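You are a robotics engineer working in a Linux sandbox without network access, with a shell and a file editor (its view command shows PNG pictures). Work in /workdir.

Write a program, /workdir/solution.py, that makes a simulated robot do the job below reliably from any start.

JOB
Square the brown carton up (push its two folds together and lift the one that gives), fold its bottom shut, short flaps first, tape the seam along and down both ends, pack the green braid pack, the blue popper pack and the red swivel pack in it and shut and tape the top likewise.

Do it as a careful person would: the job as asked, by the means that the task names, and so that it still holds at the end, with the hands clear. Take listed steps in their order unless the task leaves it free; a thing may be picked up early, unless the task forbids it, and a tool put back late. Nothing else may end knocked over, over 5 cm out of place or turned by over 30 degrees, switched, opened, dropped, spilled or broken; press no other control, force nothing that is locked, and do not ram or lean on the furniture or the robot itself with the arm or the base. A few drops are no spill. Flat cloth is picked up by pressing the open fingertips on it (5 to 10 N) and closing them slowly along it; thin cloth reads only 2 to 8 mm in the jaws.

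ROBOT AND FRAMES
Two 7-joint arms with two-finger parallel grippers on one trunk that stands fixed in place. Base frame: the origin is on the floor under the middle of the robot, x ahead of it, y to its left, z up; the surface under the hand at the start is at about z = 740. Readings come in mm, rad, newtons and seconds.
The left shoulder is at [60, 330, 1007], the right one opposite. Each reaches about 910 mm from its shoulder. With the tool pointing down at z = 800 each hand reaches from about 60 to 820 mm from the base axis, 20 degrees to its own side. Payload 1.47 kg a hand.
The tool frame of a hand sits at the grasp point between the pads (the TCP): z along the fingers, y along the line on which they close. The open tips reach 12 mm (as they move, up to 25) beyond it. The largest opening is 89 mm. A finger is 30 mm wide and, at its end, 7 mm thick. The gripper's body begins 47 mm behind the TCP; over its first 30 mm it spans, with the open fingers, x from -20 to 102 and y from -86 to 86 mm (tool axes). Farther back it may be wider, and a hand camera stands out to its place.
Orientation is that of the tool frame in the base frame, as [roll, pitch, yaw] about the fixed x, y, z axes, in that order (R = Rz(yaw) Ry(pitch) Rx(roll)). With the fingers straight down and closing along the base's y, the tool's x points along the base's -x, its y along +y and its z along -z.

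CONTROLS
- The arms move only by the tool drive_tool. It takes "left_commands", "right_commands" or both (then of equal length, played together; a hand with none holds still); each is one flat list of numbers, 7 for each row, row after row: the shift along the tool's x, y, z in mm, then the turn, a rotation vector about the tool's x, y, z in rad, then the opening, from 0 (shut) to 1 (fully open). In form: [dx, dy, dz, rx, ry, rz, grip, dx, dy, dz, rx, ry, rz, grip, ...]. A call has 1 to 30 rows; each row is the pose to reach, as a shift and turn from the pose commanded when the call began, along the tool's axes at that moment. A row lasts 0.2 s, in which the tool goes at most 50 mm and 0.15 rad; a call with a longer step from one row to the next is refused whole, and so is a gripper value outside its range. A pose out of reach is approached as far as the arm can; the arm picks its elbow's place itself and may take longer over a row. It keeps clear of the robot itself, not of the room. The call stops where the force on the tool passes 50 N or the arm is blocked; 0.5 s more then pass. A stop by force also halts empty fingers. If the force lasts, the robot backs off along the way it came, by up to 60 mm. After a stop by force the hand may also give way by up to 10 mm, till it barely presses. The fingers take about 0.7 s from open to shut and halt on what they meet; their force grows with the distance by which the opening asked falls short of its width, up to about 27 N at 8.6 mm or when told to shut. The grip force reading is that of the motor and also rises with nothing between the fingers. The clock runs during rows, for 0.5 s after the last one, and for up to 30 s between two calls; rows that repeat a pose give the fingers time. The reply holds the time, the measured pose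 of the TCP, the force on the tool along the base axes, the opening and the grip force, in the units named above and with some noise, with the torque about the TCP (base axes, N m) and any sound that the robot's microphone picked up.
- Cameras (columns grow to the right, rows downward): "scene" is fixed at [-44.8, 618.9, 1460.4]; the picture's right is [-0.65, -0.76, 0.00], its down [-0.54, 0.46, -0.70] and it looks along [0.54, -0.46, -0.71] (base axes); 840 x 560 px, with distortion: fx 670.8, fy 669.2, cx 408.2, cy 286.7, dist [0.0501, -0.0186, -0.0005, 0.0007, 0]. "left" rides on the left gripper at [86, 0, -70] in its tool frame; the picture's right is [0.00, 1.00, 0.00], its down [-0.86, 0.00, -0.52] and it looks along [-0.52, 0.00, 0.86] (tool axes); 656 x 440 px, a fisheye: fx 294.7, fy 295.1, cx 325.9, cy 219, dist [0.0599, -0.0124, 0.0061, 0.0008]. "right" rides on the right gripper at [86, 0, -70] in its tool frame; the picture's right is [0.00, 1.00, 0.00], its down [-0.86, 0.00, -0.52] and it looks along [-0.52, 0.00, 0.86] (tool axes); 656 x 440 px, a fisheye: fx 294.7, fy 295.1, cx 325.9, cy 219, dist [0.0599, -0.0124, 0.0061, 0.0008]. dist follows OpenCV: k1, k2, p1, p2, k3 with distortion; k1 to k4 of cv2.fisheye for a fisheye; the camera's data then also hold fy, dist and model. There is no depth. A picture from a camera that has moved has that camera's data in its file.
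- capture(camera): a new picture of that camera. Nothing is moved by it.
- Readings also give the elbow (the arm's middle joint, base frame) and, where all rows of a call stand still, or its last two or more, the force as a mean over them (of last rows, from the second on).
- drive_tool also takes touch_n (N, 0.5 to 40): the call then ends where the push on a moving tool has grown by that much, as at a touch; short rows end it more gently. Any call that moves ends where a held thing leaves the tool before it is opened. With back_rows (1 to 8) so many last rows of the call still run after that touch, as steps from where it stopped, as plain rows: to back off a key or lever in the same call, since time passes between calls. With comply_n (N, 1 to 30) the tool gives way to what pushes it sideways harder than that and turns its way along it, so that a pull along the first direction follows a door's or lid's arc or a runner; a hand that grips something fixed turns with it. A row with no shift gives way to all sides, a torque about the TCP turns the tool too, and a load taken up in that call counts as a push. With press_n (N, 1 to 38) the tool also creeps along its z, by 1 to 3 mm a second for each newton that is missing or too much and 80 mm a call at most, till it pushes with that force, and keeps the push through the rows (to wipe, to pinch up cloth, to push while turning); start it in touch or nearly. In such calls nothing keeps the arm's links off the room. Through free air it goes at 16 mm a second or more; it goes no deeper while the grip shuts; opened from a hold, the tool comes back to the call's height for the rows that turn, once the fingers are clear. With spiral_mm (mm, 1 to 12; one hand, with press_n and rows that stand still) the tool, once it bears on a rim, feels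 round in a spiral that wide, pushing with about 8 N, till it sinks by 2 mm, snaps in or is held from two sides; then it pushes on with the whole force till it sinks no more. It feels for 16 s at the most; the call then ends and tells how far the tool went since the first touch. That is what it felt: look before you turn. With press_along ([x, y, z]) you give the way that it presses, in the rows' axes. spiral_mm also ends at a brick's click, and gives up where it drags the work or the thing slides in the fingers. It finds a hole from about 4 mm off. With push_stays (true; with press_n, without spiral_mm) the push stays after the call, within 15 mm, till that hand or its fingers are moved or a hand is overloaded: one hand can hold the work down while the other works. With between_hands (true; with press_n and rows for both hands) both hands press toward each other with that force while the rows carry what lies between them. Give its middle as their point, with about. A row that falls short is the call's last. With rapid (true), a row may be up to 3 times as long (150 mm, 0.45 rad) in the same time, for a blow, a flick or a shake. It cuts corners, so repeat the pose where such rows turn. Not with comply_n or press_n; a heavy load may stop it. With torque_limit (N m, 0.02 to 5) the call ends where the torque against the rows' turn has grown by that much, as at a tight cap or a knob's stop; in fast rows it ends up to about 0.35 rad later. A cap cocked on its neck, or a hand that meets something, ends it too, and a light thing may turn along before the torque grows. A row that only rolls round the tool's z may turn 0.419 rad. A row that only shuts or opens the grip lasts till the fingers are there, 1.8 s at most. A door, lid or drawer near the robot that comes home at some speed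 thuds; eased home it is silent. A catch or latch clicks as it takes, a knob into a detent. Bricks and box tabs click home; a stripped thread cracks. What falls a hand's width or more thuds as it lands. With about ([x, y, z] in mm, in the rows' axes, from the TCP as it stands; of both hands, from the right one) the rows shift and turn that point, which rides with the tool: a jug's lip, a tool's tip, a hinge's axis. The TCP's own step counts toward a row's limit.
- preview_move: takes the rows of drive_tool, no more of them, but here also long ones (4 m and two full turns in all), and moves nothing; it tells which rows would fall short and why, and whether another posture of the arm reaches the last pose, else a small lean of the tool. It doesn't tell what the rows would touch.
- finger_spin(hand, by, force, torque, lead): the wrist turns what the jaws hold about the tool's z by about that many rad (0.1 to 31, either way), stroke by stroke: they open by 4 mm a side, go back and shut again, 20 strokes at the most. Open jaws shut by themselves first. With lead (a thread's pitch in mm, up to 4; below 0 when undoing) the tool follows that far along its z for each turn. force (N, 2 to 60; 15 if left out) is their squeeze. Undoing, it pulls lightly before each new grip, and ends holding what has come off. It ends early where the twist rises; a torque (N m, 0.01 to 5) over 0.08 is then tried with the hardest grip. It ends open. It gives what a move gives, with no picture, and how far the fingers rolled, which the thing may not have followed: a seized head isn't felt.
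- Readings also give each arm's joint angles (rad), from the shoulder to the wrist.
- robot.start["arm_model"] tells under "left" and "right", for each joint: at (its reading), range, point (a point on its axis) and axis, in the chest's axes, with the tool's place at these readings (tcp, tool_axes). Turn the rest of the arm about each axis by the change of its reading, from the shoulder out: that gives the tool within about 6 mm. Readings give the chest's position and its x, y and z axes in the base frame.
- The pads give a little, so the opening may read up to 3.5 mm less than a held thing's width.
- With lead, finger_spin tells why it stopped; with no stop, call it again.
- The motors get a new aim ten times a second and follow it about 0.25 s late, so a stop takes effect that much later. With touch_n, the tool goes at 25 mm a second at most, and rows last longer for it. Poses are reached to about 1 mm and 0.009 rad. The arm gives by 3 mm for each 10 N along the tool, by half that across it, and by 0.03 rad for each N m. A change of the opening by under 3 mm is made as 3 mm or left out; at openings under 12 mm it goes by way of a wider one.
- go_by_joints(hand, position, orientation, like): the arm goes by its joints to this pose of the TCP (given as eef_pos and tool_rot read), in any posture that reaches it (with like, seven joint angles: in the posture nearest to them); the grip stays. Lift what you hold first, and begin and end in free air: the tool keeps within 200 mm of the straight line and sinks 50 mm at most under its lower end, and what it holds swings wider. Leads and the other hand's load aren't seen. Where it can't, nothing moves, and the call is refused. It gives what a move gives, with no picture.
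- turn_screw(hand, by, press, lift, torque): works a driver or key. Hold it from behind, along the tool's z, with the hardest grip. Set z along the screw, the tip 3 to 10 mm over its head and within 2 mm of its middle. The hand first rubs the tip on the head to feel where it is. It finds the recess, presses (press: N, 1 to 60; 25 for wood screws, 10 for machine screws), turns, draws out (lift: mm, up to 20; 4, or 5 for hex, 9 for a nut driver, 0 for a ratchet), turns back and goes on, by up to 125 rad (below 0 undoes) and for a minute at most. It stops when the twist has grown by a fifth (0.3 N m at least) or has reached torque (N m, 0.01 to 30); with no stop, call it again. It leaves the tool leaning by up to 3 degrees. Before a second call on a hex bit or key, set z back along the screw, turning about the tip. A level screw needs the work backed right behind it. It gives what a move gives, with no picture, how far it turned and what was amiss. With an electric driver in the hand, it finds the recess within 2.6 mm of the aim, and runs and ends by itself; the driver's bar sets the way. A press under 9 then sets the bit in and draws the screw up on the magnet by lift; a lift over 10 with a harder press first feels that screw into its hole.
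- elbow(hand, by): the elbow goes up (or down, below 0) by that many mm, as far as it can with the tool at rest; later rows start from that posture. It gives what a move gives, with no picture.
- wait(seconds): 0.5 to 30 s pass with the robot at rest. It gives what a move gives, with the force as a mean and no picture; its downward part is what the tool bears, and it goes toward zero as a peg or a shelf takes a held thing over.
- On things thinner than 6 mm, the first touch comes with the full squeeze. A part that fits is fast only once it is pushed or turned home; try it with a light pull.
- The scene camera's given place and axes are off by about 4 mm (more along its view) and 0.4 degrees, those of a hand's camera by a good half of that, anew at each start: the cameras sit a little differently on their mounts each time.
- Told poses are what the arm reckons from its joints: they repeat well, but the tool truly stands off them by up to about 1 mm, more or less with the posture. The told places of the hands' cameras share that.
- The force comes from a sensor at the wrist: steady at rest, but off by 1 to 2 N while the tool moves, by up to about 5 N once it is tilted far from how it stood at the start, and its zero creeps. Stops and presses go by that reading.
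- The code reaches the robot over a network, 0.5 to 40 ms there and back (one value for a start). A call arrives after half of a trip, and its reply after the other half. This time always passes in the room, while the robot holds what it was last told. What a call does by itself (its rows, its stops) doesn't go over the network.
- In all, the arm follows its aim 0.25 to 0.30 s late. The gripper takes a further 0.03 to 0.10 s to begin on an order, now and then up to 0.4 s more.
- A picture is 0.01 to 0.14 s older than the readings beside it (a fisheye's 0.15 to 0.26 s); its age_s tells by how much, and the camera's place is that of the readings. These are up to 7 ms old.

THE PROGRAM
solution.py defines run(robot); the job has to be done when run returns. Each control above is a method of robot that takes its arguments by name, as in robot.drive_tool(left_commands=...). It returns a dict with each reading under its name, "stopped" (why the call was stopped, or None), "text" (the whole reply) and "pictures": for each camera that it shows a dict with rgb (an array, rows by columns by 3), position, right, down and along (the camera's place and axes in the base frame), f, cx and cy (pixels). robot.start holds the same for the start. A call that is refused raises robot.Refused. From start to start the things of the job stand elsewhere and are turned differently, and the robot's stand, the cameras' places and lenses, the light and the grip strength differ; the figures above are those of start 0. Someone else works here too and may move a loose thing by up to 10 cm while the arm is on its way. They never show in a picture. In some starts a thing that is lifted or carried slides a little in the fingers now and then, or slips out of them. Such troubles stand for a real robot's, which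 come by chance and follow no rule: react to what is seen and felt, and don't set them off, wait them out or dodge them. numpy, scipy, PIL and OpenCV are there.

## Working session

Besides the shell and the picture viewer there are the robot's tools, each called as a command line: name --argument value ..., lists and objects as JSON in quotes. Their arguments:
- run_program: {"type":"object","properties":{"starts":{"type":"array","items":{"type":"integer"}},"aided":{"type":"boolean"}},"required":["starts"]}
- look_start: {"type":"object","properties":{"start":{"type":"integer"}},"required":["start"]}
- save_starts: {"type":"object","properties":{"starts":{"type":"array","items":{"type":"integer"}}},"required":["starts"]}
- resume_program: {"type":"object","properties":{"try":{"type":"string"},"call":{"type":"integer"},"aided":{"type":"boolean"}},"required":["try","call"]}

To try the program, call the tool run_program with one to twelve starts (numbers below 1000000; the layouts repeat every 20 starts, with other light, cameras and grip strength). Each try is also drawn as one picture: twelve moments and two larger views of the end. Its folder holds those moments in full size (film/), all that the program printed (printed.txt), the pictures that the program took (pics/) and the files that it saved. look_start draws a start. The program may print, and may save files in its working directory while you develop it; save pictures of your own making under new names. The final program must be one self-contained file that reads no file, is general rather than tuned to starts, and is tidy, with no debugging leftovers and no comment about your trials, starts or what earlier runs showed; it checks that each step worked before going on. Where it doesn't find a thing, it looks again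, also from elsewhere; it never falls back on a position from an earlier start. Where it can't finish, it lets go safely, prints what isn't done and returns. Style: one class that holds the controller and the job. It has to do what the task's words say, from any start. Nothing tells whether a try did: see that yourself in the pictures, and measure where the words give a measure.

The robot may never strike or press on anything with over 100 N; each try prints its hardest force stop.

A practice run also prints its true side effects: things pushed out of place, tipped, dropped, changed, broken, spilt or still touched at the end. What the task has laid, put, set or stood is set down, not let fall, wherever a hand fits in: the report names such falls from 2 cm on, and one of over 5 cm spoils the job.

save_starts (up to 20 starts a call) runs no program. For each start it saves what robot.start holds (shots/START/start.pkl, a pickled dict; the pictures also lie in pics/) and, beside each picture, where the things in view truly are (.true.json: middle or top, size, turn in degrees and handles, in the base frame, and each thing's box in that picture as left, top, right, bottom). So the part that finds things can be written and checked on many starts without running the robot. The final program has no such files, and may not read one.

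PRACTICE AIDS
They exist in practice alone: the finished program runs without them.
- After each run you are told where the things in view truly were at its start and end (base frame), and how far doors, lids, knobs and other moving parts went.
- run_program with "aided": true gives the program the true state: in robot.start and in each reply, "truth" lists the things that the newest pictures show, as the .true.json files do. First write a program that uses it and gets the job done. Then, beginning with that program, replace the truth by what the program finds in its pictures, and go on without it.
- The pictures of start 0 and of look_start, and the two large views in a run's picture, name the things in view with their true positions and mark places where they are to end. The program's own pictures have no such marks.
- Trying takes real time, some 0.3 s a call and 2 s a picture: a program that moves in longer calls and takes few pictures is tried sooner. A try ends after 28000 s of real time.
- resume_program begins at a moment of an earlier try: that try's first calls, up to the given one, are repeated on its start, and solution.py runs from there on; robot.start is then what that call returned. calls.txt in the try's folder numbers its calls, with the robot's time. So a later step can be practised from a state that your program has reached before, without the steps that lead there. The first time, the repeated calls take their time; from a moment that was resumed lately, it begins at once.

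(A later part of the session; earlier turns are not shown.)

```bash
                    'left': [blocker(14, 170), blocker(14, 12)] + [blocker(-slid - lead / 2, 0, np.clip(a - 30, 0, 45))
                                                                    for a, lead, slid in stages]}
        self.set_grip(left=0, right=0)
        ways = self.approach(plan, self.find_flat)
        self.drive({hand: shift(25 * Z, ways[hand][1]) for hand in HANDS})
        zero = {hand: self.force(hand) for hand in HANDS}
        if self.drive({'left': blocker(14, 1.5), 'right': lifter(9, 1.5)}, step=4, touch_n=4):
            raise RuntimeError('the fingers did not get down beside the folds')
        self.drive({'left': blocker(14), 'right': lifter(9)})
        for k in range(2, len(stages) + 2):
            self.drive({hand: ways[hand][k] for hand in HANDS}, step=6)
            if not 1 < self.pushing('left', -self.flat[:3, 1], zero['left']) < 42 and k < 8:
                raise RuntimeError('the walls did not rise')
        self.box, self.flat = self.flat @ pose([0, -112, 0]), None
        if not self.push('right', -Z, 7, 20, zero['right']):
            raise RuntimeError('the raised fold was lost')
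        self.drive({'left': [shift(self.box[:3, :3] @ [0, 40, 40], self.aimed['left']), self.on_tube(90, 60, 170)]})

    def on_tube(self, angle, up, y=30):
        """The left fingertip over the upper wall of the lying carton, whose end walls stand at an angle."""
        return self.box @ touching([0, y - 169 * cos(angle), 7 + 169 * sin(angle) + up], UPRIGHT)

    def set_creases(self, hold):
        """Leans the walls far past square and holds them there, so that they spring back to square."""
        angle = 90 + self.shear
        self.travel('left', [self.on_tube(angle, 60), self.on_tube(angle, 0), self.on_tube(135, 0)])
        self.drive({'left': self.on_tube(angle, 12)})
        if not self.push('left', -Z, 5, 25):
            raise RuntimeError('the upper wall was not felt')
        sunk = (self.aimed['left'] - self.on_tube(angle, 0))[2, 3]
        if self.at('right')[2, 3] < 1000:
            self.nudge('right', self.box[:3, :3] @ [0, -8, 15], step=5)
            self.nudge('right', self.box[:3, :3] @ [0, -60, 80])
        self.drive({'left': [self.on_tube(a, sunk) for a in np.linspace(angle, 133, 10)]}, step=6)
        self.call('wait', seconds=hold)
        self.drive({'left': [self.on_tube(a, sunk + (133 - a) / 6) for a in np.linspace(133, 88, 10)]}, step=6)
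        self.drive({'left': self.on_tube(88, 90)}, step=20)
        self.shear = 0.

    # ------------------------------------------------------------------ turning and folding

    def upper_end(self):
        return {0: 1, 180: -1}.get(self.roll)

    def lid(self):
        """The frame in the middle of the upper face, as it lies when the flaps are shut."""
        return shift((MIDDLE_HEIGHT[self.roll] + HALF_HEIGHT) * Z, self.box)

    def carton_top(self):
        if self.upper_end() is None:
            return TABLE + 2 * HALF_WIDTH
        return self.lid()[2, 3] + LONG_FLAP * cos(min(90, self.flaps[self.upper_end()].min()))

    def watch_pose(self, hand):
        top = self.carton_top()
        camera = place(self.box, [-130, 200 * SIDE[hand], 0]) * [1, 1, 0] + (top + 270) * Z
        return viewing(camera, self.box[:3, 3] * [1, 1, 0] + (top - 110) * Z, Z)

    def watch(self, hands=HANDS):
        """Looks at the carton from above its near corners."""
        for hand in hands:
            self.travel(hand, [self.watch_pose(hand)])
        self.find_box(hands)

    def carry(self, yaw, roll=0):
        """Clamps the carton between the hands by its end walls and sets it down at the work spot, rolled about the seam's axis."""
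        target, rolled = flat_pose(*self.spot, yaw), (self.roll + roll) % 360
        first, last = MIDDLE_HEIGHT[self.roll], MIDDLE_HEIGHT[rolled]
        high = 175 if roll else first + 8
        toward_top = 18 if 0 in (self.roll, rolled) else 0
        clear = self.carton_top() - TABLE + 60

        def clamp(hand, t, height, gap):
            side, frame = SIDE[hand], blend(self.box, target, t)
            point = rot(Y, self.roll + t * roll) @ [0, side * (HALF_LENGTH + gap), toward_top] + height * Z
            return frame @ touching(point, rot(Y, (t - .5) * roll) @ aim([0, -side * cos(55), -sin(55)], -Z), (-15, 0, 21))

        def move(stations, **options):
            self.drive({hand: [clamp(hand, *station) for station in stations] for hand in HANDS}, **options)

        def squeeze():
            return np.mean([self.pushing(hand, -SIDE[hand] * self.box[:3, 1], zero[hand]) for hand in HANDS])

        def plan():
            stations = ((0, clear, 70), (0, first, 22), (0, high, 0), (.5, high, 0), (1, high, 0), (1, last, 0), (1, clear, 70))
            return {hand: [clamp(hand, *station) for station in stations] for hand in HANDS}
        self.set_grip(left=.55, right=.55)
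        self.approach(plan, self.find_box)
        move([(0, first + 50, 30), (0, first, 22)])
        zero, gap = {hand: self.force(hand) for hand in HANDS}, -2.
        move([(0, first, gap)], step=5, rest=1)
        for _ in range(3):
            if abs(squeeze() - 9) > 1.5:
                gap += np.clip(.6 * (squeeze() - 9), -4, 4)
                move([(0, first, gap)], step=3, rest=1)
        if squeeze() < 5:
            raise RuntimeError('the carton was not felt between the hands')
        move([(0, high, gap)], step=15)
        move([(t, high, gap) for t in np.linspace(0, 1, 16)[1:]], step=15)
        move([(1, last + 6, gap)], step=12)
        move([(1, last - 1, gap)], step=3)
        move([(1, last - 1, 6)], step=3)
        move([(1, last, 25)], step=10)
        start, self.box, self.roll = self.box, target, rolled
        move([(1, last + 50, 35), (1, self.carton_top() - TABLE + 60, 70)])
        self.watch()

    def fold(self):
        """Folds the upper end's short flaps, then its long ones."""
        for hold in (5, 12, 25):
            self.fold_short_flaps(hold)
            self.watch()
            if self.flaps[self.upper_end()][:2].min() > 66:
                break
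        else:
            raise RuntimeError('the short flaps spring back too far')
        self.fold_long_flaps()
        self.watch()
        if self.flaps[self.upper_end()][2:].min() < 36:
            raise RuntimeError('the long flaps spring back too far')

    def fold_short_flaps(self, hold):
        """Folds both short flaps at once, far past shut, so that they stay nearly down."""
        def finger(hand, angle, out=0, up=0):
            side = SIDE[hand]
            R = rot(X, -10 * side) @ aim(-Z, side * Y)
            along, edge = (72, -15) if angle <= 80 else (46, 15)
            point = rot(X, side * angle) @ [0, 2 * side, along] + [0, side * (SHORT_HINGE[1] + out), SHORT_HINGE[2] - HALF_HEIGHT + up]
            return self.lid() @ touching(point, R, (edge, 0, 25))

        begin = max(0, self.flaps[self.upper_end()][:2].min() - 10)
        angles = [*np.arange(begin, 80, 10), 80, 90, 102, 115, 127]

        def plan():
            return {hand: [finger(hand, 0, 25, 70), finger(hand, begin, 14)] + [finger(hand, a) for a in angles] for hand in HANDS}
        self.set_grip(left=0, right=0)
        ways = self.approach(plan, self.find_box)
        self.drive({hand: ways[hand][1] for hand in HANDS}, step=15)
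        self.drive({hand: ways[hand][2:] for hand in HANDS}, step=8)
        self.call('wait', seconds=hold)
        self.drive({hand: [finger(hand, a) for a in (115, 102, 90, 80, 65, 50)] for hand in HANDS}, step=8)
        self.drive({hand: finger(hand, 0, 0, 80) for hand in HANDS})
        self.flaps[self.upper_end()][:2] = 74

    def on_long_flap(self, hand, angle, y, out=0, up=0):
        """The left fingertip on the far long flap, or the right one on the near one."""
        side = SIDE[hand]
        along = 76 - min(angle, 50) / 5
        point = rot(Y, -side * angle) @ [2 * side, 0, along] + [side * (LONG_HINGE[0] + 15 + out), y, LONG_HINGE[2] - HALF_HEIGHT + 4 + up]
        return self.lid() @ touching(point, rot(X, -35 * side) @ UPRIGHT)

    def fold_long_flaps(self):
        """One hand keeps the short flaps down while the other folds the far flap over them; then both fold."""
        flaps, angles = self.flaps[self.upper_end()], (0, 12, 25, 38, 50, 62, 74, 84, 93)

        def keeper(up):
            return self.lid() @ touching([-28, 0, up - 3], rot(Y, -20) @ UPRIGHT, (0, 0, 12))

        def sweep(hand, y, angles):
            return [self.on_long_flap(hand, angle, y) for angle in angles]

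        def plan():
            return {'right': [keeper(135), keeper(35), keeper(0)],
                    'left': [self.on_long_flap('left', 0, 130, 25, 70), self.on_long_flap('left', 0, 85, 12),
                             *sweep('left', 85, angles), *sweep('left', 10, (30, 93))]}
        self.set_grip(left=0, right=1)
        ways = self.approach(plan, self.find_box)
        self.drive({'right': ways['right'][1]}, step=15)
        self.drive({'right': ways['right'][2]}, step=5)
        self.drive({'left': ways['left'][1]}, step=15)
        self.drive({'left': sweep('left', 85, angles)}, step=6)
        self.call('wait', seconds=4)
        self.drive({'right': [keeper(20), keeper(135)]}, step=15)
        self.drive({'left': [*sweep('left', 85, (75, 60, 45, 30)), self.on_long_flap('left', 30, 130, 0, 70)]}, step=10)
        flaps[:3] = 90, 90, 0
        self.set_grip(right=0)

        def plan():
            return {'left': [self.on_long_flap('left', 25, 60, 0, 70), *sweep('left', 10, (25, 38, 50, 62, 74, 84, 93))],
                    'right': [self.on_long_flap('right', 0, -50, 25, 70), self.on_long_flap('right', 0, 0, 12), *sweep('right', 0, angles)]}
        ways = self.approach(plan, self.find_box)
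        self.drive({'left': ways['left'][1]}, step=15)
        self.drive({'left': ways['left'][2:]}, step=8)
        self.drive({'right': ways['right'][1]}, step=15)
        self.drive({'right': ways['right'][2:]}, step=6)
        self.call('wait', seconds=8)
        self.drive({hand: sweep(hand, y, (75, 60, 45, 30)) for hand, y in zip(HANDS, (10, 0))}, step=8)
        self.drive({hand: self.on_long_flap(hand, 25, 60 * SIDE[hand], 0, 70) for hand in HANDS})
        flaps[:] = 90, 90, 50, 50
E
cat > g_run.py <<'E'

    # ------------------------------------------------------------------ the job

    def steps(self):
        return [('finding the things', self.survey),
                ('squaring the carton', self.square),
                ('standing it bottom up', lambda: self.carry(0, 90)),
                ('folding the bottom', self.fold),
                ('turning it for the tape', lambda: self.carry(TAPING_YAW)),
                ('taping the bottom', self.tape),
                ('laying it on its side', lambda: self.carry(0, -90)),
                ('standing it upright', lambda: self.carry(0, -90)),
                *[(f'packing the {colour} pack', lambda colour=colour: self.pack(colour)) for colour in PACKS],
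                ('folding the top', self.fold),
                ('turning it for the tape again', lambda: self.carry(TAPING_YAW)),
                ('taping the top', self.tape)]
E
cat > f_tape.py <<'E'

    # ------------------------------------------------------------------ taping

    def with_gun(self, y, z, slope):
        """The left hand's pose that puts the gun's roller over the seam; the handle leads along y, raised by a slope."""
        return self.lid() @ touching([0, y, z], aim(-X, -cos(slope) * Y - sin(slope) * Z), ROLLER) @ self.gun_grasp

    def gun_ready(self):
        return self.with_gun(200, 130, 55)

    def tack_way(self):
        return [self.with_gun(y, z, 55) for y, z in ((40, 100), (5, 25), (5, ROLLER_RADIUS), (100, ROLLER_RADIUS), (170, 100))]

    def strip_way(self):
        end = HALF_LENGTH + ROLLER_RADIUS
        return [self.with_gun(*station) for station in (
            (-end - 25, 60, 90), (-end - 12, -50, 90), (-end, 12, 90), (-90, 12, 85), (60, 12, 55), (end, 12, 40), (end, -50, 40),
            (end + 90, -30, 40), (end + 80, 100, 50))]

    def take_gun(self):
        def plan():
            self.gun_grasp = GUN_GRASP
            grasp = self.gun @ GUN_GRASP
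            return {'left': [shift(130 * Z, grasp), grasp, shift(260 * Z, grasp), self.gun_ready()]}
        self.set_grip(left=.6)
        way = self.approach(plan, self.find_gun)['left']
        self.drive({'left': shift(35 * Z, way[1])})
        if self.drive({'left': way[1]}, step=5, touch_n=6):
            raise RuntimeError("the fingers did not get round the gun's handle")
        self.set_grip(left=0)
        if not 17 < self.state['left_opening'] < 29:
            raise RuntimeError("the gun's handle is not in the fingers")
        self.gun_home = self.gun if self.gun_home is None else self.gun_home
        self.gun, self.load['left'] = None, carried(inv(GUN_GRASP), GUN_BALLS)
        self.nudge('left', 30 * Z, step=6)
        self.drive({'left': way[2]}, step=20)
        self.check_gun()

    def return_gun(self):
        home = self.gun_home @ self.gun_grasp
        self.travel('left', [shift(260 * Z, home), home])
        self.check_gun()
        home = self.gun_home @ self.gun_grasp
        self.drive({'left': shift(14 * Z, home)}, step=25, rest=1)
        if not self.push('left', -Z, 4, 30):
            raise RuntimeError('the table was not felt under the gun')
        self.load['left'], self.gun = None, self.gun_home
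        self.set_grip(left=.6)
        self.nudge('left', -40 * home[:3, 2], step=10)
        self.nudge('left', 150 * Z)
        self.find_gun()

    def tape(self):
        self.take_gun()
        self.travel('left', [self.gun_ready(), *self.tack_way()])
        self.tack()
        self.watch(['right'])
        self.lay_strip()
        self.watch(['right'])
        self.return_gun()
        self.watch()

    def hold_down(self, holder, obstacles, force):
        """Presses on the flaps with the right hand, whose pose at a height over them the holder gives."""
        self.approach(lambda: {'right': [holder(130), holder(0)]}, lambda: self.find_box(['right']), obstacles)
        self.drive({'right': holder(65)}, step=20)
        zero = self.force('right')
        self.drive({'right': holder(4)}, step=6)
        if not self.push('right', -Z, force, 12, zero):
            raise RuntimeError('the flaps do not shut')

    def let_up(self):
        self.nudge('right', 20 * Z, step=4)
        self.nudge('right', 110 * Z, step=20)

    def sweep_of(self, way):
        """Balls that fill the left arm and the gun along a way."""
        passed = self.follow('left', self.joints('left')[None], [self.aimed['left'], *way], NOTHING, self.load['left'])[1]
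        return self.balls('left', passed[0, -len(refine(way, 45, 10)):], self.load['left']).reshape(-1, 4)

    def tack(self):
        """Holds the long flaps shut and tapes them together beside the hand."""
        def holder(up):
            return self.lid() @ touching([0, -75, up], rot(X, 30) @ aim(-Z, -Y), (15, 0, 20))
        self.set_grip(right=.72)
        self.hold_down(holder, self.sweep_of(self.tack_way()), 14)
        self.flaps[self.upper_end()][:] = 90
        way = self.tack_way()
        self.travel('left', way)
        self.drive({'left': way[1]}, step=20, rest=1)
        if not self.push('left', -Z, 7, 25):
            raise RuntimeError('the roller did not meet the flaps')
        self.nudge('left', way[3][:3, 3] - way[2][:3, 3], step=5)
        self.nudge('left', 15 * Z, step=5)
        self.drive({'left': [way[4], self.gun_ready()]}, step=15)
        self.let_up()

    def lay_strip(self):
        """Holds the carton and lays one strip up one end, along the seam and down the other end."""
        def holder(up):
            return self.lid() @ touching([62, -60, up], rot(Y, 35) @ UPRIGHT, (15, 0, 20))
        self.set_grip(right=.72)
        self.travel('left', [self.gun_ready(), *self.strip_way()])
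        self.hold_down(holder, self.sweep_of(self.strip_way()), 18)
        self.check_gun()
        way, seam = self.strip_way(), self.box[:3, 1]
        self.drive({'left': [self.with_gun(0, 130, 85), way[0]]})
        self.drive({'left': way[1]}, step=15, rest=1)
        zero = self.force('left')
        if not self.push('left', seam, 6, 25):
            raise RuntimeError('the roller did not meet the end wall')
        end, bite = HALF_LENGTH + ROLLER_RADIUS, 5
        off = (self.aimed['left'] - self.with_gun(bite - end, -50, 90))[:3, 3] @ seam

        def corner(side, angle, slope):
            radius = ROLLER_RADIUS - bite
            return self.with_gun(off + side * (HALF_LENGTH + radius * cos(angle)), radius * sin(angle), slope)
        self.drive({'left': [corner(-1, a, 90) for a in (0, 30, 60, 90)]}, step=4)
        for y, slope in ((-90, 85), (-20, 70), (60, 55), (HALF_LENGTH - 20, 42)):
            self.drive({'left': self.with_gun(off + y, ROLLER_RADIUS - bite, slope)}, step=5)
        self.drive({'left': [corner(1, a, 40) for a in (90, 60, 30, 0)]}, step=4)
        self.nudge('left', -12 * Z, step=4)
        self.nudge('left', -38 * Z, step=4)
        self.nudge('left', 20 * seam, step=5)
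        self.drive({'left': [*way[-2:], self.gun_ready()]}, step=15)
        self.let_up()

    # ------------------------------------------------------------------ packing

    def pack(self, colour):
        """Takes a pack from the board and sets it down on the carton's floor, across the seam."""
        length, width, height = PACKS[colour]
        enter, stay = {'green': (36, 36), 'blue': (-33, 22), 'red': (-40, -40)}[colour]
        in_hand = touching([-max(0, length / 2 - 45.5), 0, height - 15], UPRIGHT, (0, 0, 22))
        floor, rim = 7.6, HALF_HEIGHT + LONG_HINGE[2] + LONG_FLAP

        def inside(x, y, z):
            return self.box @ pose([x, y, z], UPRIGHT)

        def plan():
            lowest = inside(-24, stay, floor + in_hand[2, 3])
            ways = [[shift(130 * Z, grasp), grasp, shift(220 * Z, grasp), inside(-28, enter, rim + 75), lowest]
                    for grasp in (self.packs[colour] @ pose([0, 0, 0], rot(Z, turn)) @ in_hand for turn in (0, 180))]
            return {'right': min(ways, key=lambda way: way[1][:3, 0] @ -rot(Z, 20)[:, 0])}
        self.set_grip(right=(width + 24) / 89)
        way = self.approach(plan, lambda: self.find_pack(colour))['right']
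        self.drive({'right': shift(30 * Z, way[1])})
        if self.drive({'right': way[1]}, step=5, touch_n=4):
            raise RuntimeError('the fingers did not get round the pack')
        self.set_grip(right=(width - 7) / 89)
        if abs(self.state['right_opening'] - width + 1.5) > 3.5:
            raise RuntimeError('the pack is not in the fingers')
        self.load['right'] = np.array([[x - in_hand[0, 3], 0, 22, 26] for x in (26 - length / 2, length / 2 - 26)])
        self.nudge('right', 20 * Z, step=6)
        self.drive({'right': way[2]}, step=25)
        self.travel('right', way[3:])
        self.find_box()
        self.drive({'right': [inside(-28, enter, rim + 60), inside(-28, enter, rim - 40)]}, step=12)
        for x, z in ((-32, rim - 55), (-32, rim - 73), (-16, rim - 74), (-16, rim - 90), (-24, rim - 100), (-24, floor + in_hand[2, 3] + 4)):
            if self.drive({'right': inside(x, enter, z)}, step=4, touch_n=6):
                raise RuntimeError('the hand did not get into the carton')
        self.drive({'right': inside(-24, stay, floor + in_hand[2, 3] + 4)}, step=5)
        if not self.push('right', -Z, 2.5, 12):
            raise RuntimeError("the carton's floor was not felt")
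        self.load['right'] = None
        self.set_grip(right=(width + 6) / 89)
        self.nudge('right', 25 * Z, step=6)
        self.drive({'right': inside(-24, stay, rim + 60)}, step=12)
        self.watch()
E
sed -i 's/def approach(self, plan, look):/def approach(self, plan, look, obstacles=NOTHING):/; s/                self.travel(hand, way)$/                self.travel(hand, way, obstacles)/' b_motion.py
cat > z_dev.py <<'E'


import pickle, time, traceback, base64
LOG = open('log.txt', 'w')
def log(*a): print(*a, file=LOG, flush=True)
KEEP = 'grip load table_edge spot flat box roll shear flaps gun gun_home gun_grasp packs aimed arm_model chest'.split()
NAMES = {'green': 'green braid pack', 'blue': 'blue popper pack', 'red': 'red swivel pack'}

class Dev(CartonPacker):
    def __init__(self, robot):
        self.saved = pickle.loads(base64.b64decode(RESUME)) if RESUME else None
        if self.saved: robot.start['arm_model'] = self.saved['arm_model']; robot.start.setdefault('chest position', self.saved['chest'])
        super().__init__(robot)
        self.n = 0; self.truth = {}; self.fresh = {}; self.npic = 0; self.step = ''
        if self.saved: self.__dict__.update(self.saved)
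        for t in robot.start.get('truth') or []: self.truth[t['name']] = t

    def who(self):
        st = [f for f in traceback.extract_stack()[:-2] if f.name not in ('call', 'drive', 'nudge', 'run', '<lambda>', '<module>', 'work', 'move', 'who', '<listcomp>')]
        return '/'.join(f'{f.name}:{f.lineno}' for f in st[-2:])

    def call(self, control, **a):
        t0 = time.time()
        try: r = super().call(control, **a)
        except self.robot.Refused as e:
            log('   REFUSED', control, str(e)[:150]); raise
        self.n += 1
        for t in r.get('truth') or []: self.truth[t['name']] = self.fresh[t['name']] = t
        if control != 'capture':
            L = self.state
            extra = ' | '.join(l for l in r['text'].split('\n') if not l.startswith(('left_', 'right_', 'chest', 'time', 'left joints', 'right joints', 'stops so far')))
            extra = extra.replace("the force on the tool changed by as much as was asked; the commanded pose now lies on the row's line, as far along as the tool got", 'touch')
            hands = [h for h in HANDS if h + '_commands' in a or a.get('hand') == h or control == 'wait']
            log(f'{self.n} {L["time"]:.0f}s', control[:2], self.who(), *['%s%s f%s o%.0f' % (h[0].upper(), np.round(L[h + '_eef_pos']).astype(int).tolist(), np.round(L[h + '_ft_force'], 1).tolist(), L[h + '_opening']) for h in hands], self.angles(), extra[:170])
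        return r

    def angles(self):
        t = self.truth
        if 'brown carton' not in t: return ''
        g = lambda n: '%.0f' % abs(t['brown carton ' + n]['now']) if 'brown carton ' + n in t else '?'
        c = t['brown carton']; e = 'top' if self.roll == 0 else 'bottom'
        s = 'w%s %s %s %d/%d' % (g('left wall'), ','.join(g(f'{s} {e} flap') for s in ('right', 'left', 'back', 'front')), np.array(c['centre']).astype(int).tolist(), c['yaw'] + 90, c['tilt'])
        if s == getattr(self, 'lasts', ''): return ''
        self.lasts = s
        return '<' + s + '>'

    def travel(self, hand, way, obstacles=NOTHING):
        super().travel(hand, way, obstacles)
        o = OTHER[hand]
        c = self.follow(hand, self.joints(hand)[None], way, np.vstack([self.balls(o, self.joints(o)[None], self.load[o])[0], obstacles]), self.load[hand])[0][0]
        if c > .9: log('   COST %.1f' % c, hand, np.degrees(self.joints(hand)).round().astype(int).tolist())

    def picture(self, hand):
        r = self.call('capture', camera=hand); p = r['pictures'][hand]
        self.npic += 1
        d = dict(p); d['rgb'] = cv2.imencode('.png', p['rgb'])[1]
        tag = [f.name for f in traceback.extract_stack() if f.name.startswith(('find_', 'check_'))]
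        pickle.dump(dict(pic=d, hand=hand, n=self.n, truth=r.get('truth'), state={k: v for k, v in self.state.items() if k not in ('pictures', 'truth', 'text')}, step=self.step, who=[f.name for f in traceback.extract_stack()][-6:], me={k: getattr(self, k) for k in KEEP}), open(f'p{self.npic:03d}_{hand}_{tag[0] if tag else ""}.pkl', 'wb'))
        return p

    def work(self):
        for k, (name, step) in enumerate(self.steps()):
            if self.saved and k < self.saved['k']: continue
            if k > LAST: break
            self.step = name
            pickle.dump(dict({a: getattr(self, a) for a in KEEP}, k=k, n=self.n, truth=self.truth), open(f's{k:02d}.state', 'wb'))
            log('==', k, name, 'call', self.n)
            try: step()
            except (RuntimeError, self.robot.Refused) as e:
                log('FAILED', name, e); print('FAILED', name, e); break
        else: print('done')


class Aided(Dev):
    def snap(self, hands):
        self.fresh = {}
        for h in hands: self.picture(h)

    def true_pose(self, name, turn=0, z=None):
        t = self.truth[name]
        return flat_pose(*t['centre'][:2], t['yaw'] + turn, t['centre'][2] if z is None else z)

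    def find_things(self):
        self.snap(HANDS)
        self.flat = self.true_pose('brown carton', 90, TABLE)
        self.gun = self.true_pose('red tape gun')
        self.packs = {c: self.true_pose(n, 0, BOARD) for c, n in NAMES.items()}
        mid = place(self.flat, [0, -84.5, 0]); self.table_edge = mid[0] - 180
        log('   flat', mid.round(), heading(self.flat).round(), 'gun', self.gun[:2, 3], heading(self.gun).round(), 'gap', self.gap_to_board().round())

    def gap_to_board(self):
        B = self.true_pose('order board'); s = np.linspace(-1, 1, 60)[:, None]
        P = np.vstack([s * [85, 0, 0] + [0, k * 140, 0] for k in (-1, 1)] + [s * [0, 140, 0] + [k * 85, 0, 0] for k in (-1, 1)])
        P = place(inv(self.flat) @ B, P); P = P[abs(P[:, 0]) < 25]
        return RIGHT_FOLD - P[:, 1].max() if len(P) else np.float64(100)

    def moved(self, A, B, what):
        d = norm((A - B)[:2, 3]) + 2 * abs(wrap(heading(A) - heading(B), 180))
        if d > 6: log('   MOVED', what, (B - A)[:2, 3].round(), round(wrap(heading(B) - heading(A), 180)))
        return d

    def find_flat(self):
        self.snap(HANDS)
        old, self.flat = self.flat, self.true_pose('brown carton', 90, TABLE)
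        return self.moved(old, self.flat, 'flat')

    def find_box(self, hands=HANDS):
        self.snap(hands)
        t = self.truth; c = t['brown carton']
        yaw = wrap(c['yaw'] + 90, 180)
        if 'brown carton left wall' in t: self.shear = t['brown carton left wall']['now'] - 90
        p = np.array(c['centre'])
        if self.roll in (0, 180): p = p + rot(Z, yaw) @ [(-86.5 if self.roll == 0 else 86.5) * -1, 0, 0] * (1 if self.roll == 0 else 1) * (-1 if self.roll == 0 else 1) * (-1 if self.roll == 0 else 1) if False else p + rot(Z, yaw) @ [86.5 if self.roll == 180 else -86.5, 0, 0]
        old, self.box = self.box, flat_pose(*p[:2], yaw)
        for end, e in ((-1, 'bottom'), (1, 'top')):
            for k, s in enumerate(('right', 'left', 'back', 'front')):
                if f'brown carton {s} {e} flap' in self.fresh: self.flaps[end][k] = t[f'brown carton {s} {e} flap']['now']
        log('   box', self.box[:2, 3].round(), yaw, self.angles())
        return self.moved(old, self.box, 'box')

    def find_gun(self):
        self.snap(['left'])
        old, self.gun = self.gun, self.true_pose('red tape gun')
        return self.moved(old, self.gun, 'gun')

    def check_gun(self):
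        self.snap(['left'])
        G = self.at('left') @ inv(self.gun_grasp); g = self.truth['red tape gun']
        log('   gun err', place(inv(G), g['centre']).round(1), [place(inv(G), h).round(1) for h in g.get('handles', [])])

    def find_pack(self, colour):
        self.snap(['right'])
        old, self.packs[colour] = self.packs[colour], self.true_pose(NAMES[colour], 0, BOARD)
        return self.moved(old, self.packs[colour], colour)


def run(robot):
    (Aided if AIDED else Dev)(robot).work()
E
python3 - <<'E'
s=open('/workdir/src/z_dev.py').read()
a=s.index("        if self.roll in (0, 180): p = p +"); b=s.index("\n",a)
s=s[:a]+"        if self.roll in (0, 180): p = p + rot(Z, yaw) @ [86.5 if self.roll == 180 else -86.5, 0, 0]"+s[b:]
open('/workdir/src/z_dev.py','w').write(s)
E
cat > mk.py <<'E'
#!/usr/bin/env python3
"""mk.py aided|dev|final [last=K] [from=RUN:K]"""
import sys, glob, base64, pickle, os, py_compile
mode = sys.argv[1]; opt = dict(a.split('=') for a in sys.argv[2:])
parts = sorted(glob.glob('/workdir/src/[a-g]_*.py'))
s = ''.join(open(p).read() for p in parts)
if mode == 'final':
    s += open('/workdir/src/y_final.py').read()
else:
    res = None
    if 'from' in opt:
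        r, k = opt['from'].split(':'); d = glob.glob(f'/workdir/runs/{int(r):03d}_*')[0]
        b = open(f'{d}/s{int(k):02d}.state', 'rb').read(); res = base64.b64encode(b).decode()
        print('resume', os.path.basename(d), 'call', pickle.loads(b)['n'])
    s += open('/workdir/src/z_dev.py').read() + f"\nAIDED = {mode == 'aided'}\nLAST = {opt.get('last', 99)}\nRESUME = {res!r}\n"
open('/workdir/solution.py', 'w').write(s); py_compile.compile('/workdir/solution.py', doraise=True)
E
chmod +x mk.py; mv ev.py ev2.py ../dev/; ./mk.py aided; python3 -m pyflakes ../solution.py 2>/dev/null | head
```

```text
/dev/vda        252G  1.8G   80G   3% /
  > heard: rip
```

run_program --starts '[17]' --aided true

```text
start 17: the program ran to its end; ended at 399 s after 205 calls; force stops 0; side effects: none; picture: runs/022_start17/film.png
truly, at the start (base frame, mm): brown carton middle [460.0, 193.0, 742.0], turned -82.0 degrees; green braid pack middle [383.0, -242.0, 769.0], turned 54.0 degrees; brown carton inside top [416.0, 188.0, 828.0], turned -82.0 degrees; blue popper pack middle [456.0, -295.0, 770.0], turned 54.0 degrees; red swivel pack middle [529.0, -347.0, 767.0], turned 54.0 degrees; order board middle [456.0, -295.0, 747.0], turned 54.0 degrees; brown carton right bottom flap middle [398.0, -22.0, 745.0], turned to -0.0 degrees (shut 90.0, open 0.0); brown carton left wall middle [455.0, 228.0, 749.0], turned to 2.0 degrees (shut 90.0, open 0.0); brown carton left bottom flap middle [366.0, 216.0, 749.0], turned to 0.0 degrees (shut 90.0, open 0.0); brown carton front bottom flap middle [367.0, 181.0, 742.0], turned to 0.0 degrees (shut 90.0, open 0.0); brown carton right wall middle [487.0, -10.0, 745.0], turned to 2.0 degrees (shut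 90.0, open 0.0); brown carton back bottom flap middle [389.0, 13.0, 752.0], turned to 0.0 degrees (shut 90.0, open 0.0); brown carton left top flap middle [544.0, 240.0, 749.0], turned to 0.0 degrees (shut 90.0, open 0.0); brown carton back wall middle [482.0, 25.0, 752.0], turned to 178.0 degrees (shut 90.0, open 0.0); brown carton front top flap middle [553.0, 206.0, 742.0], turned to 0.0 degrees (shut 90.0, open 0.0); brown carton back top flap middle [575.0, 38.0, 752.0], turned to 0.0 degrees (shut 90.0, open 0.0)
truly, at the end (base frame, mm): brown carton middle [386.0, 189.0, 876.0], turned -125.0 degrees; green braid pack middle [383.0, -242.0, 769.0], turned 54.0 degrees; brown carton inside top [457.0, 139.0, 921.0], turned -125.0 degrees; blue popper pack middle [456.0, -295.0, 770.0], turned 54.0 degrees; red swivel pack middle [529.0, -347.0, 767.0], turned 54.0 degrees; brown carton left bottom flap middle [504.0, 204.0, 925.0], turned to 88.1 degrees (shut 90.0, open 0.0); brown carton left wall middle [529.0, 239.0, 876.0], turned to 90.7 degrees (shut 90.0, open 0.0); brown carton front bottom flap middle [410.0, 172.0, 959.0], turned to 42.4 degrees (shut 90.0, open 0.0); brown carton back bottom flap middle [501.0, 110.0, 953.0], turned to 53.1 degrees (shut 90.0, open 0.0); brown carton right bottom flap middle [412.0, 76.0, 925.0], turned to 87.4 degrees (shut 90.0, open 0.0); brown carton right wall middle [387.0, 41.0, 876.0], turned to 90.7 degrees (shut 90.0, open 0.0); brown carton left top flap middle [529.0, 239.0, 787.0], turned to -0.0 degrees (shut 90.0, open 0.0); brown carton back wall middle [529.0, 90.0, 876.0], turned to 89.3 degrees (shut 90.0, open 0.0); red tape gun middle [461.0, 445.0, 769.0], turned 7.0 degrees; brown carton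 front top flap middle [388.0, 188.0, 783.0], turned to 2.0 degrees (shut 90.0, open 0.0); brown carton right top flap middle [387.0, 41.0, 787.0], turned to -0.0 degrees (shut 90.0, open 0.0)
truly, parts that move: brown carton right bottom flap turns from 90 (shut) to 0 (open) degrees: -0 at the start, -0 to 122.2 on the way, 87.4 at the end; brown carton left wall turns from 90 (shut) to 0 (open) degrees: 2 at the start, 2 to 134 on the way, 90.7 at the end; brown carton left bottom flap turns from 90 (shut) to 0 (open) degrees: 0 at the start, 0 to 122.4 on the way, 88.1 at the end; brown carton front bottom flap turns from 90 (shut) to 0 (open) degrees: 0 at the start, -1.9 to 90.3 on the way, 42.4 at the end; brown carton right wall turns from 90 (shut) to 0 (open) degrees: 2 at the start, 2 to 90.9 on the way, 90.7 at the end; brown carton back bottom flap turns from 90 (shut) to 0 (open) degrees: 0 at the start, 0 to 90.3 on the way, 53.1 at the end; brown carton left top flap turns from 90 (shut) to 0 (open) degrees: 0 at the start, 0 to 0 on the way, -0 at the end; brown carton back wall turns from 90 (shut) to 0 (open) degrees: 178 at the start, 46 to 178 on the way, 89.3 at the end
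FAILED laying it on its side a move was stopped: out of reach
```

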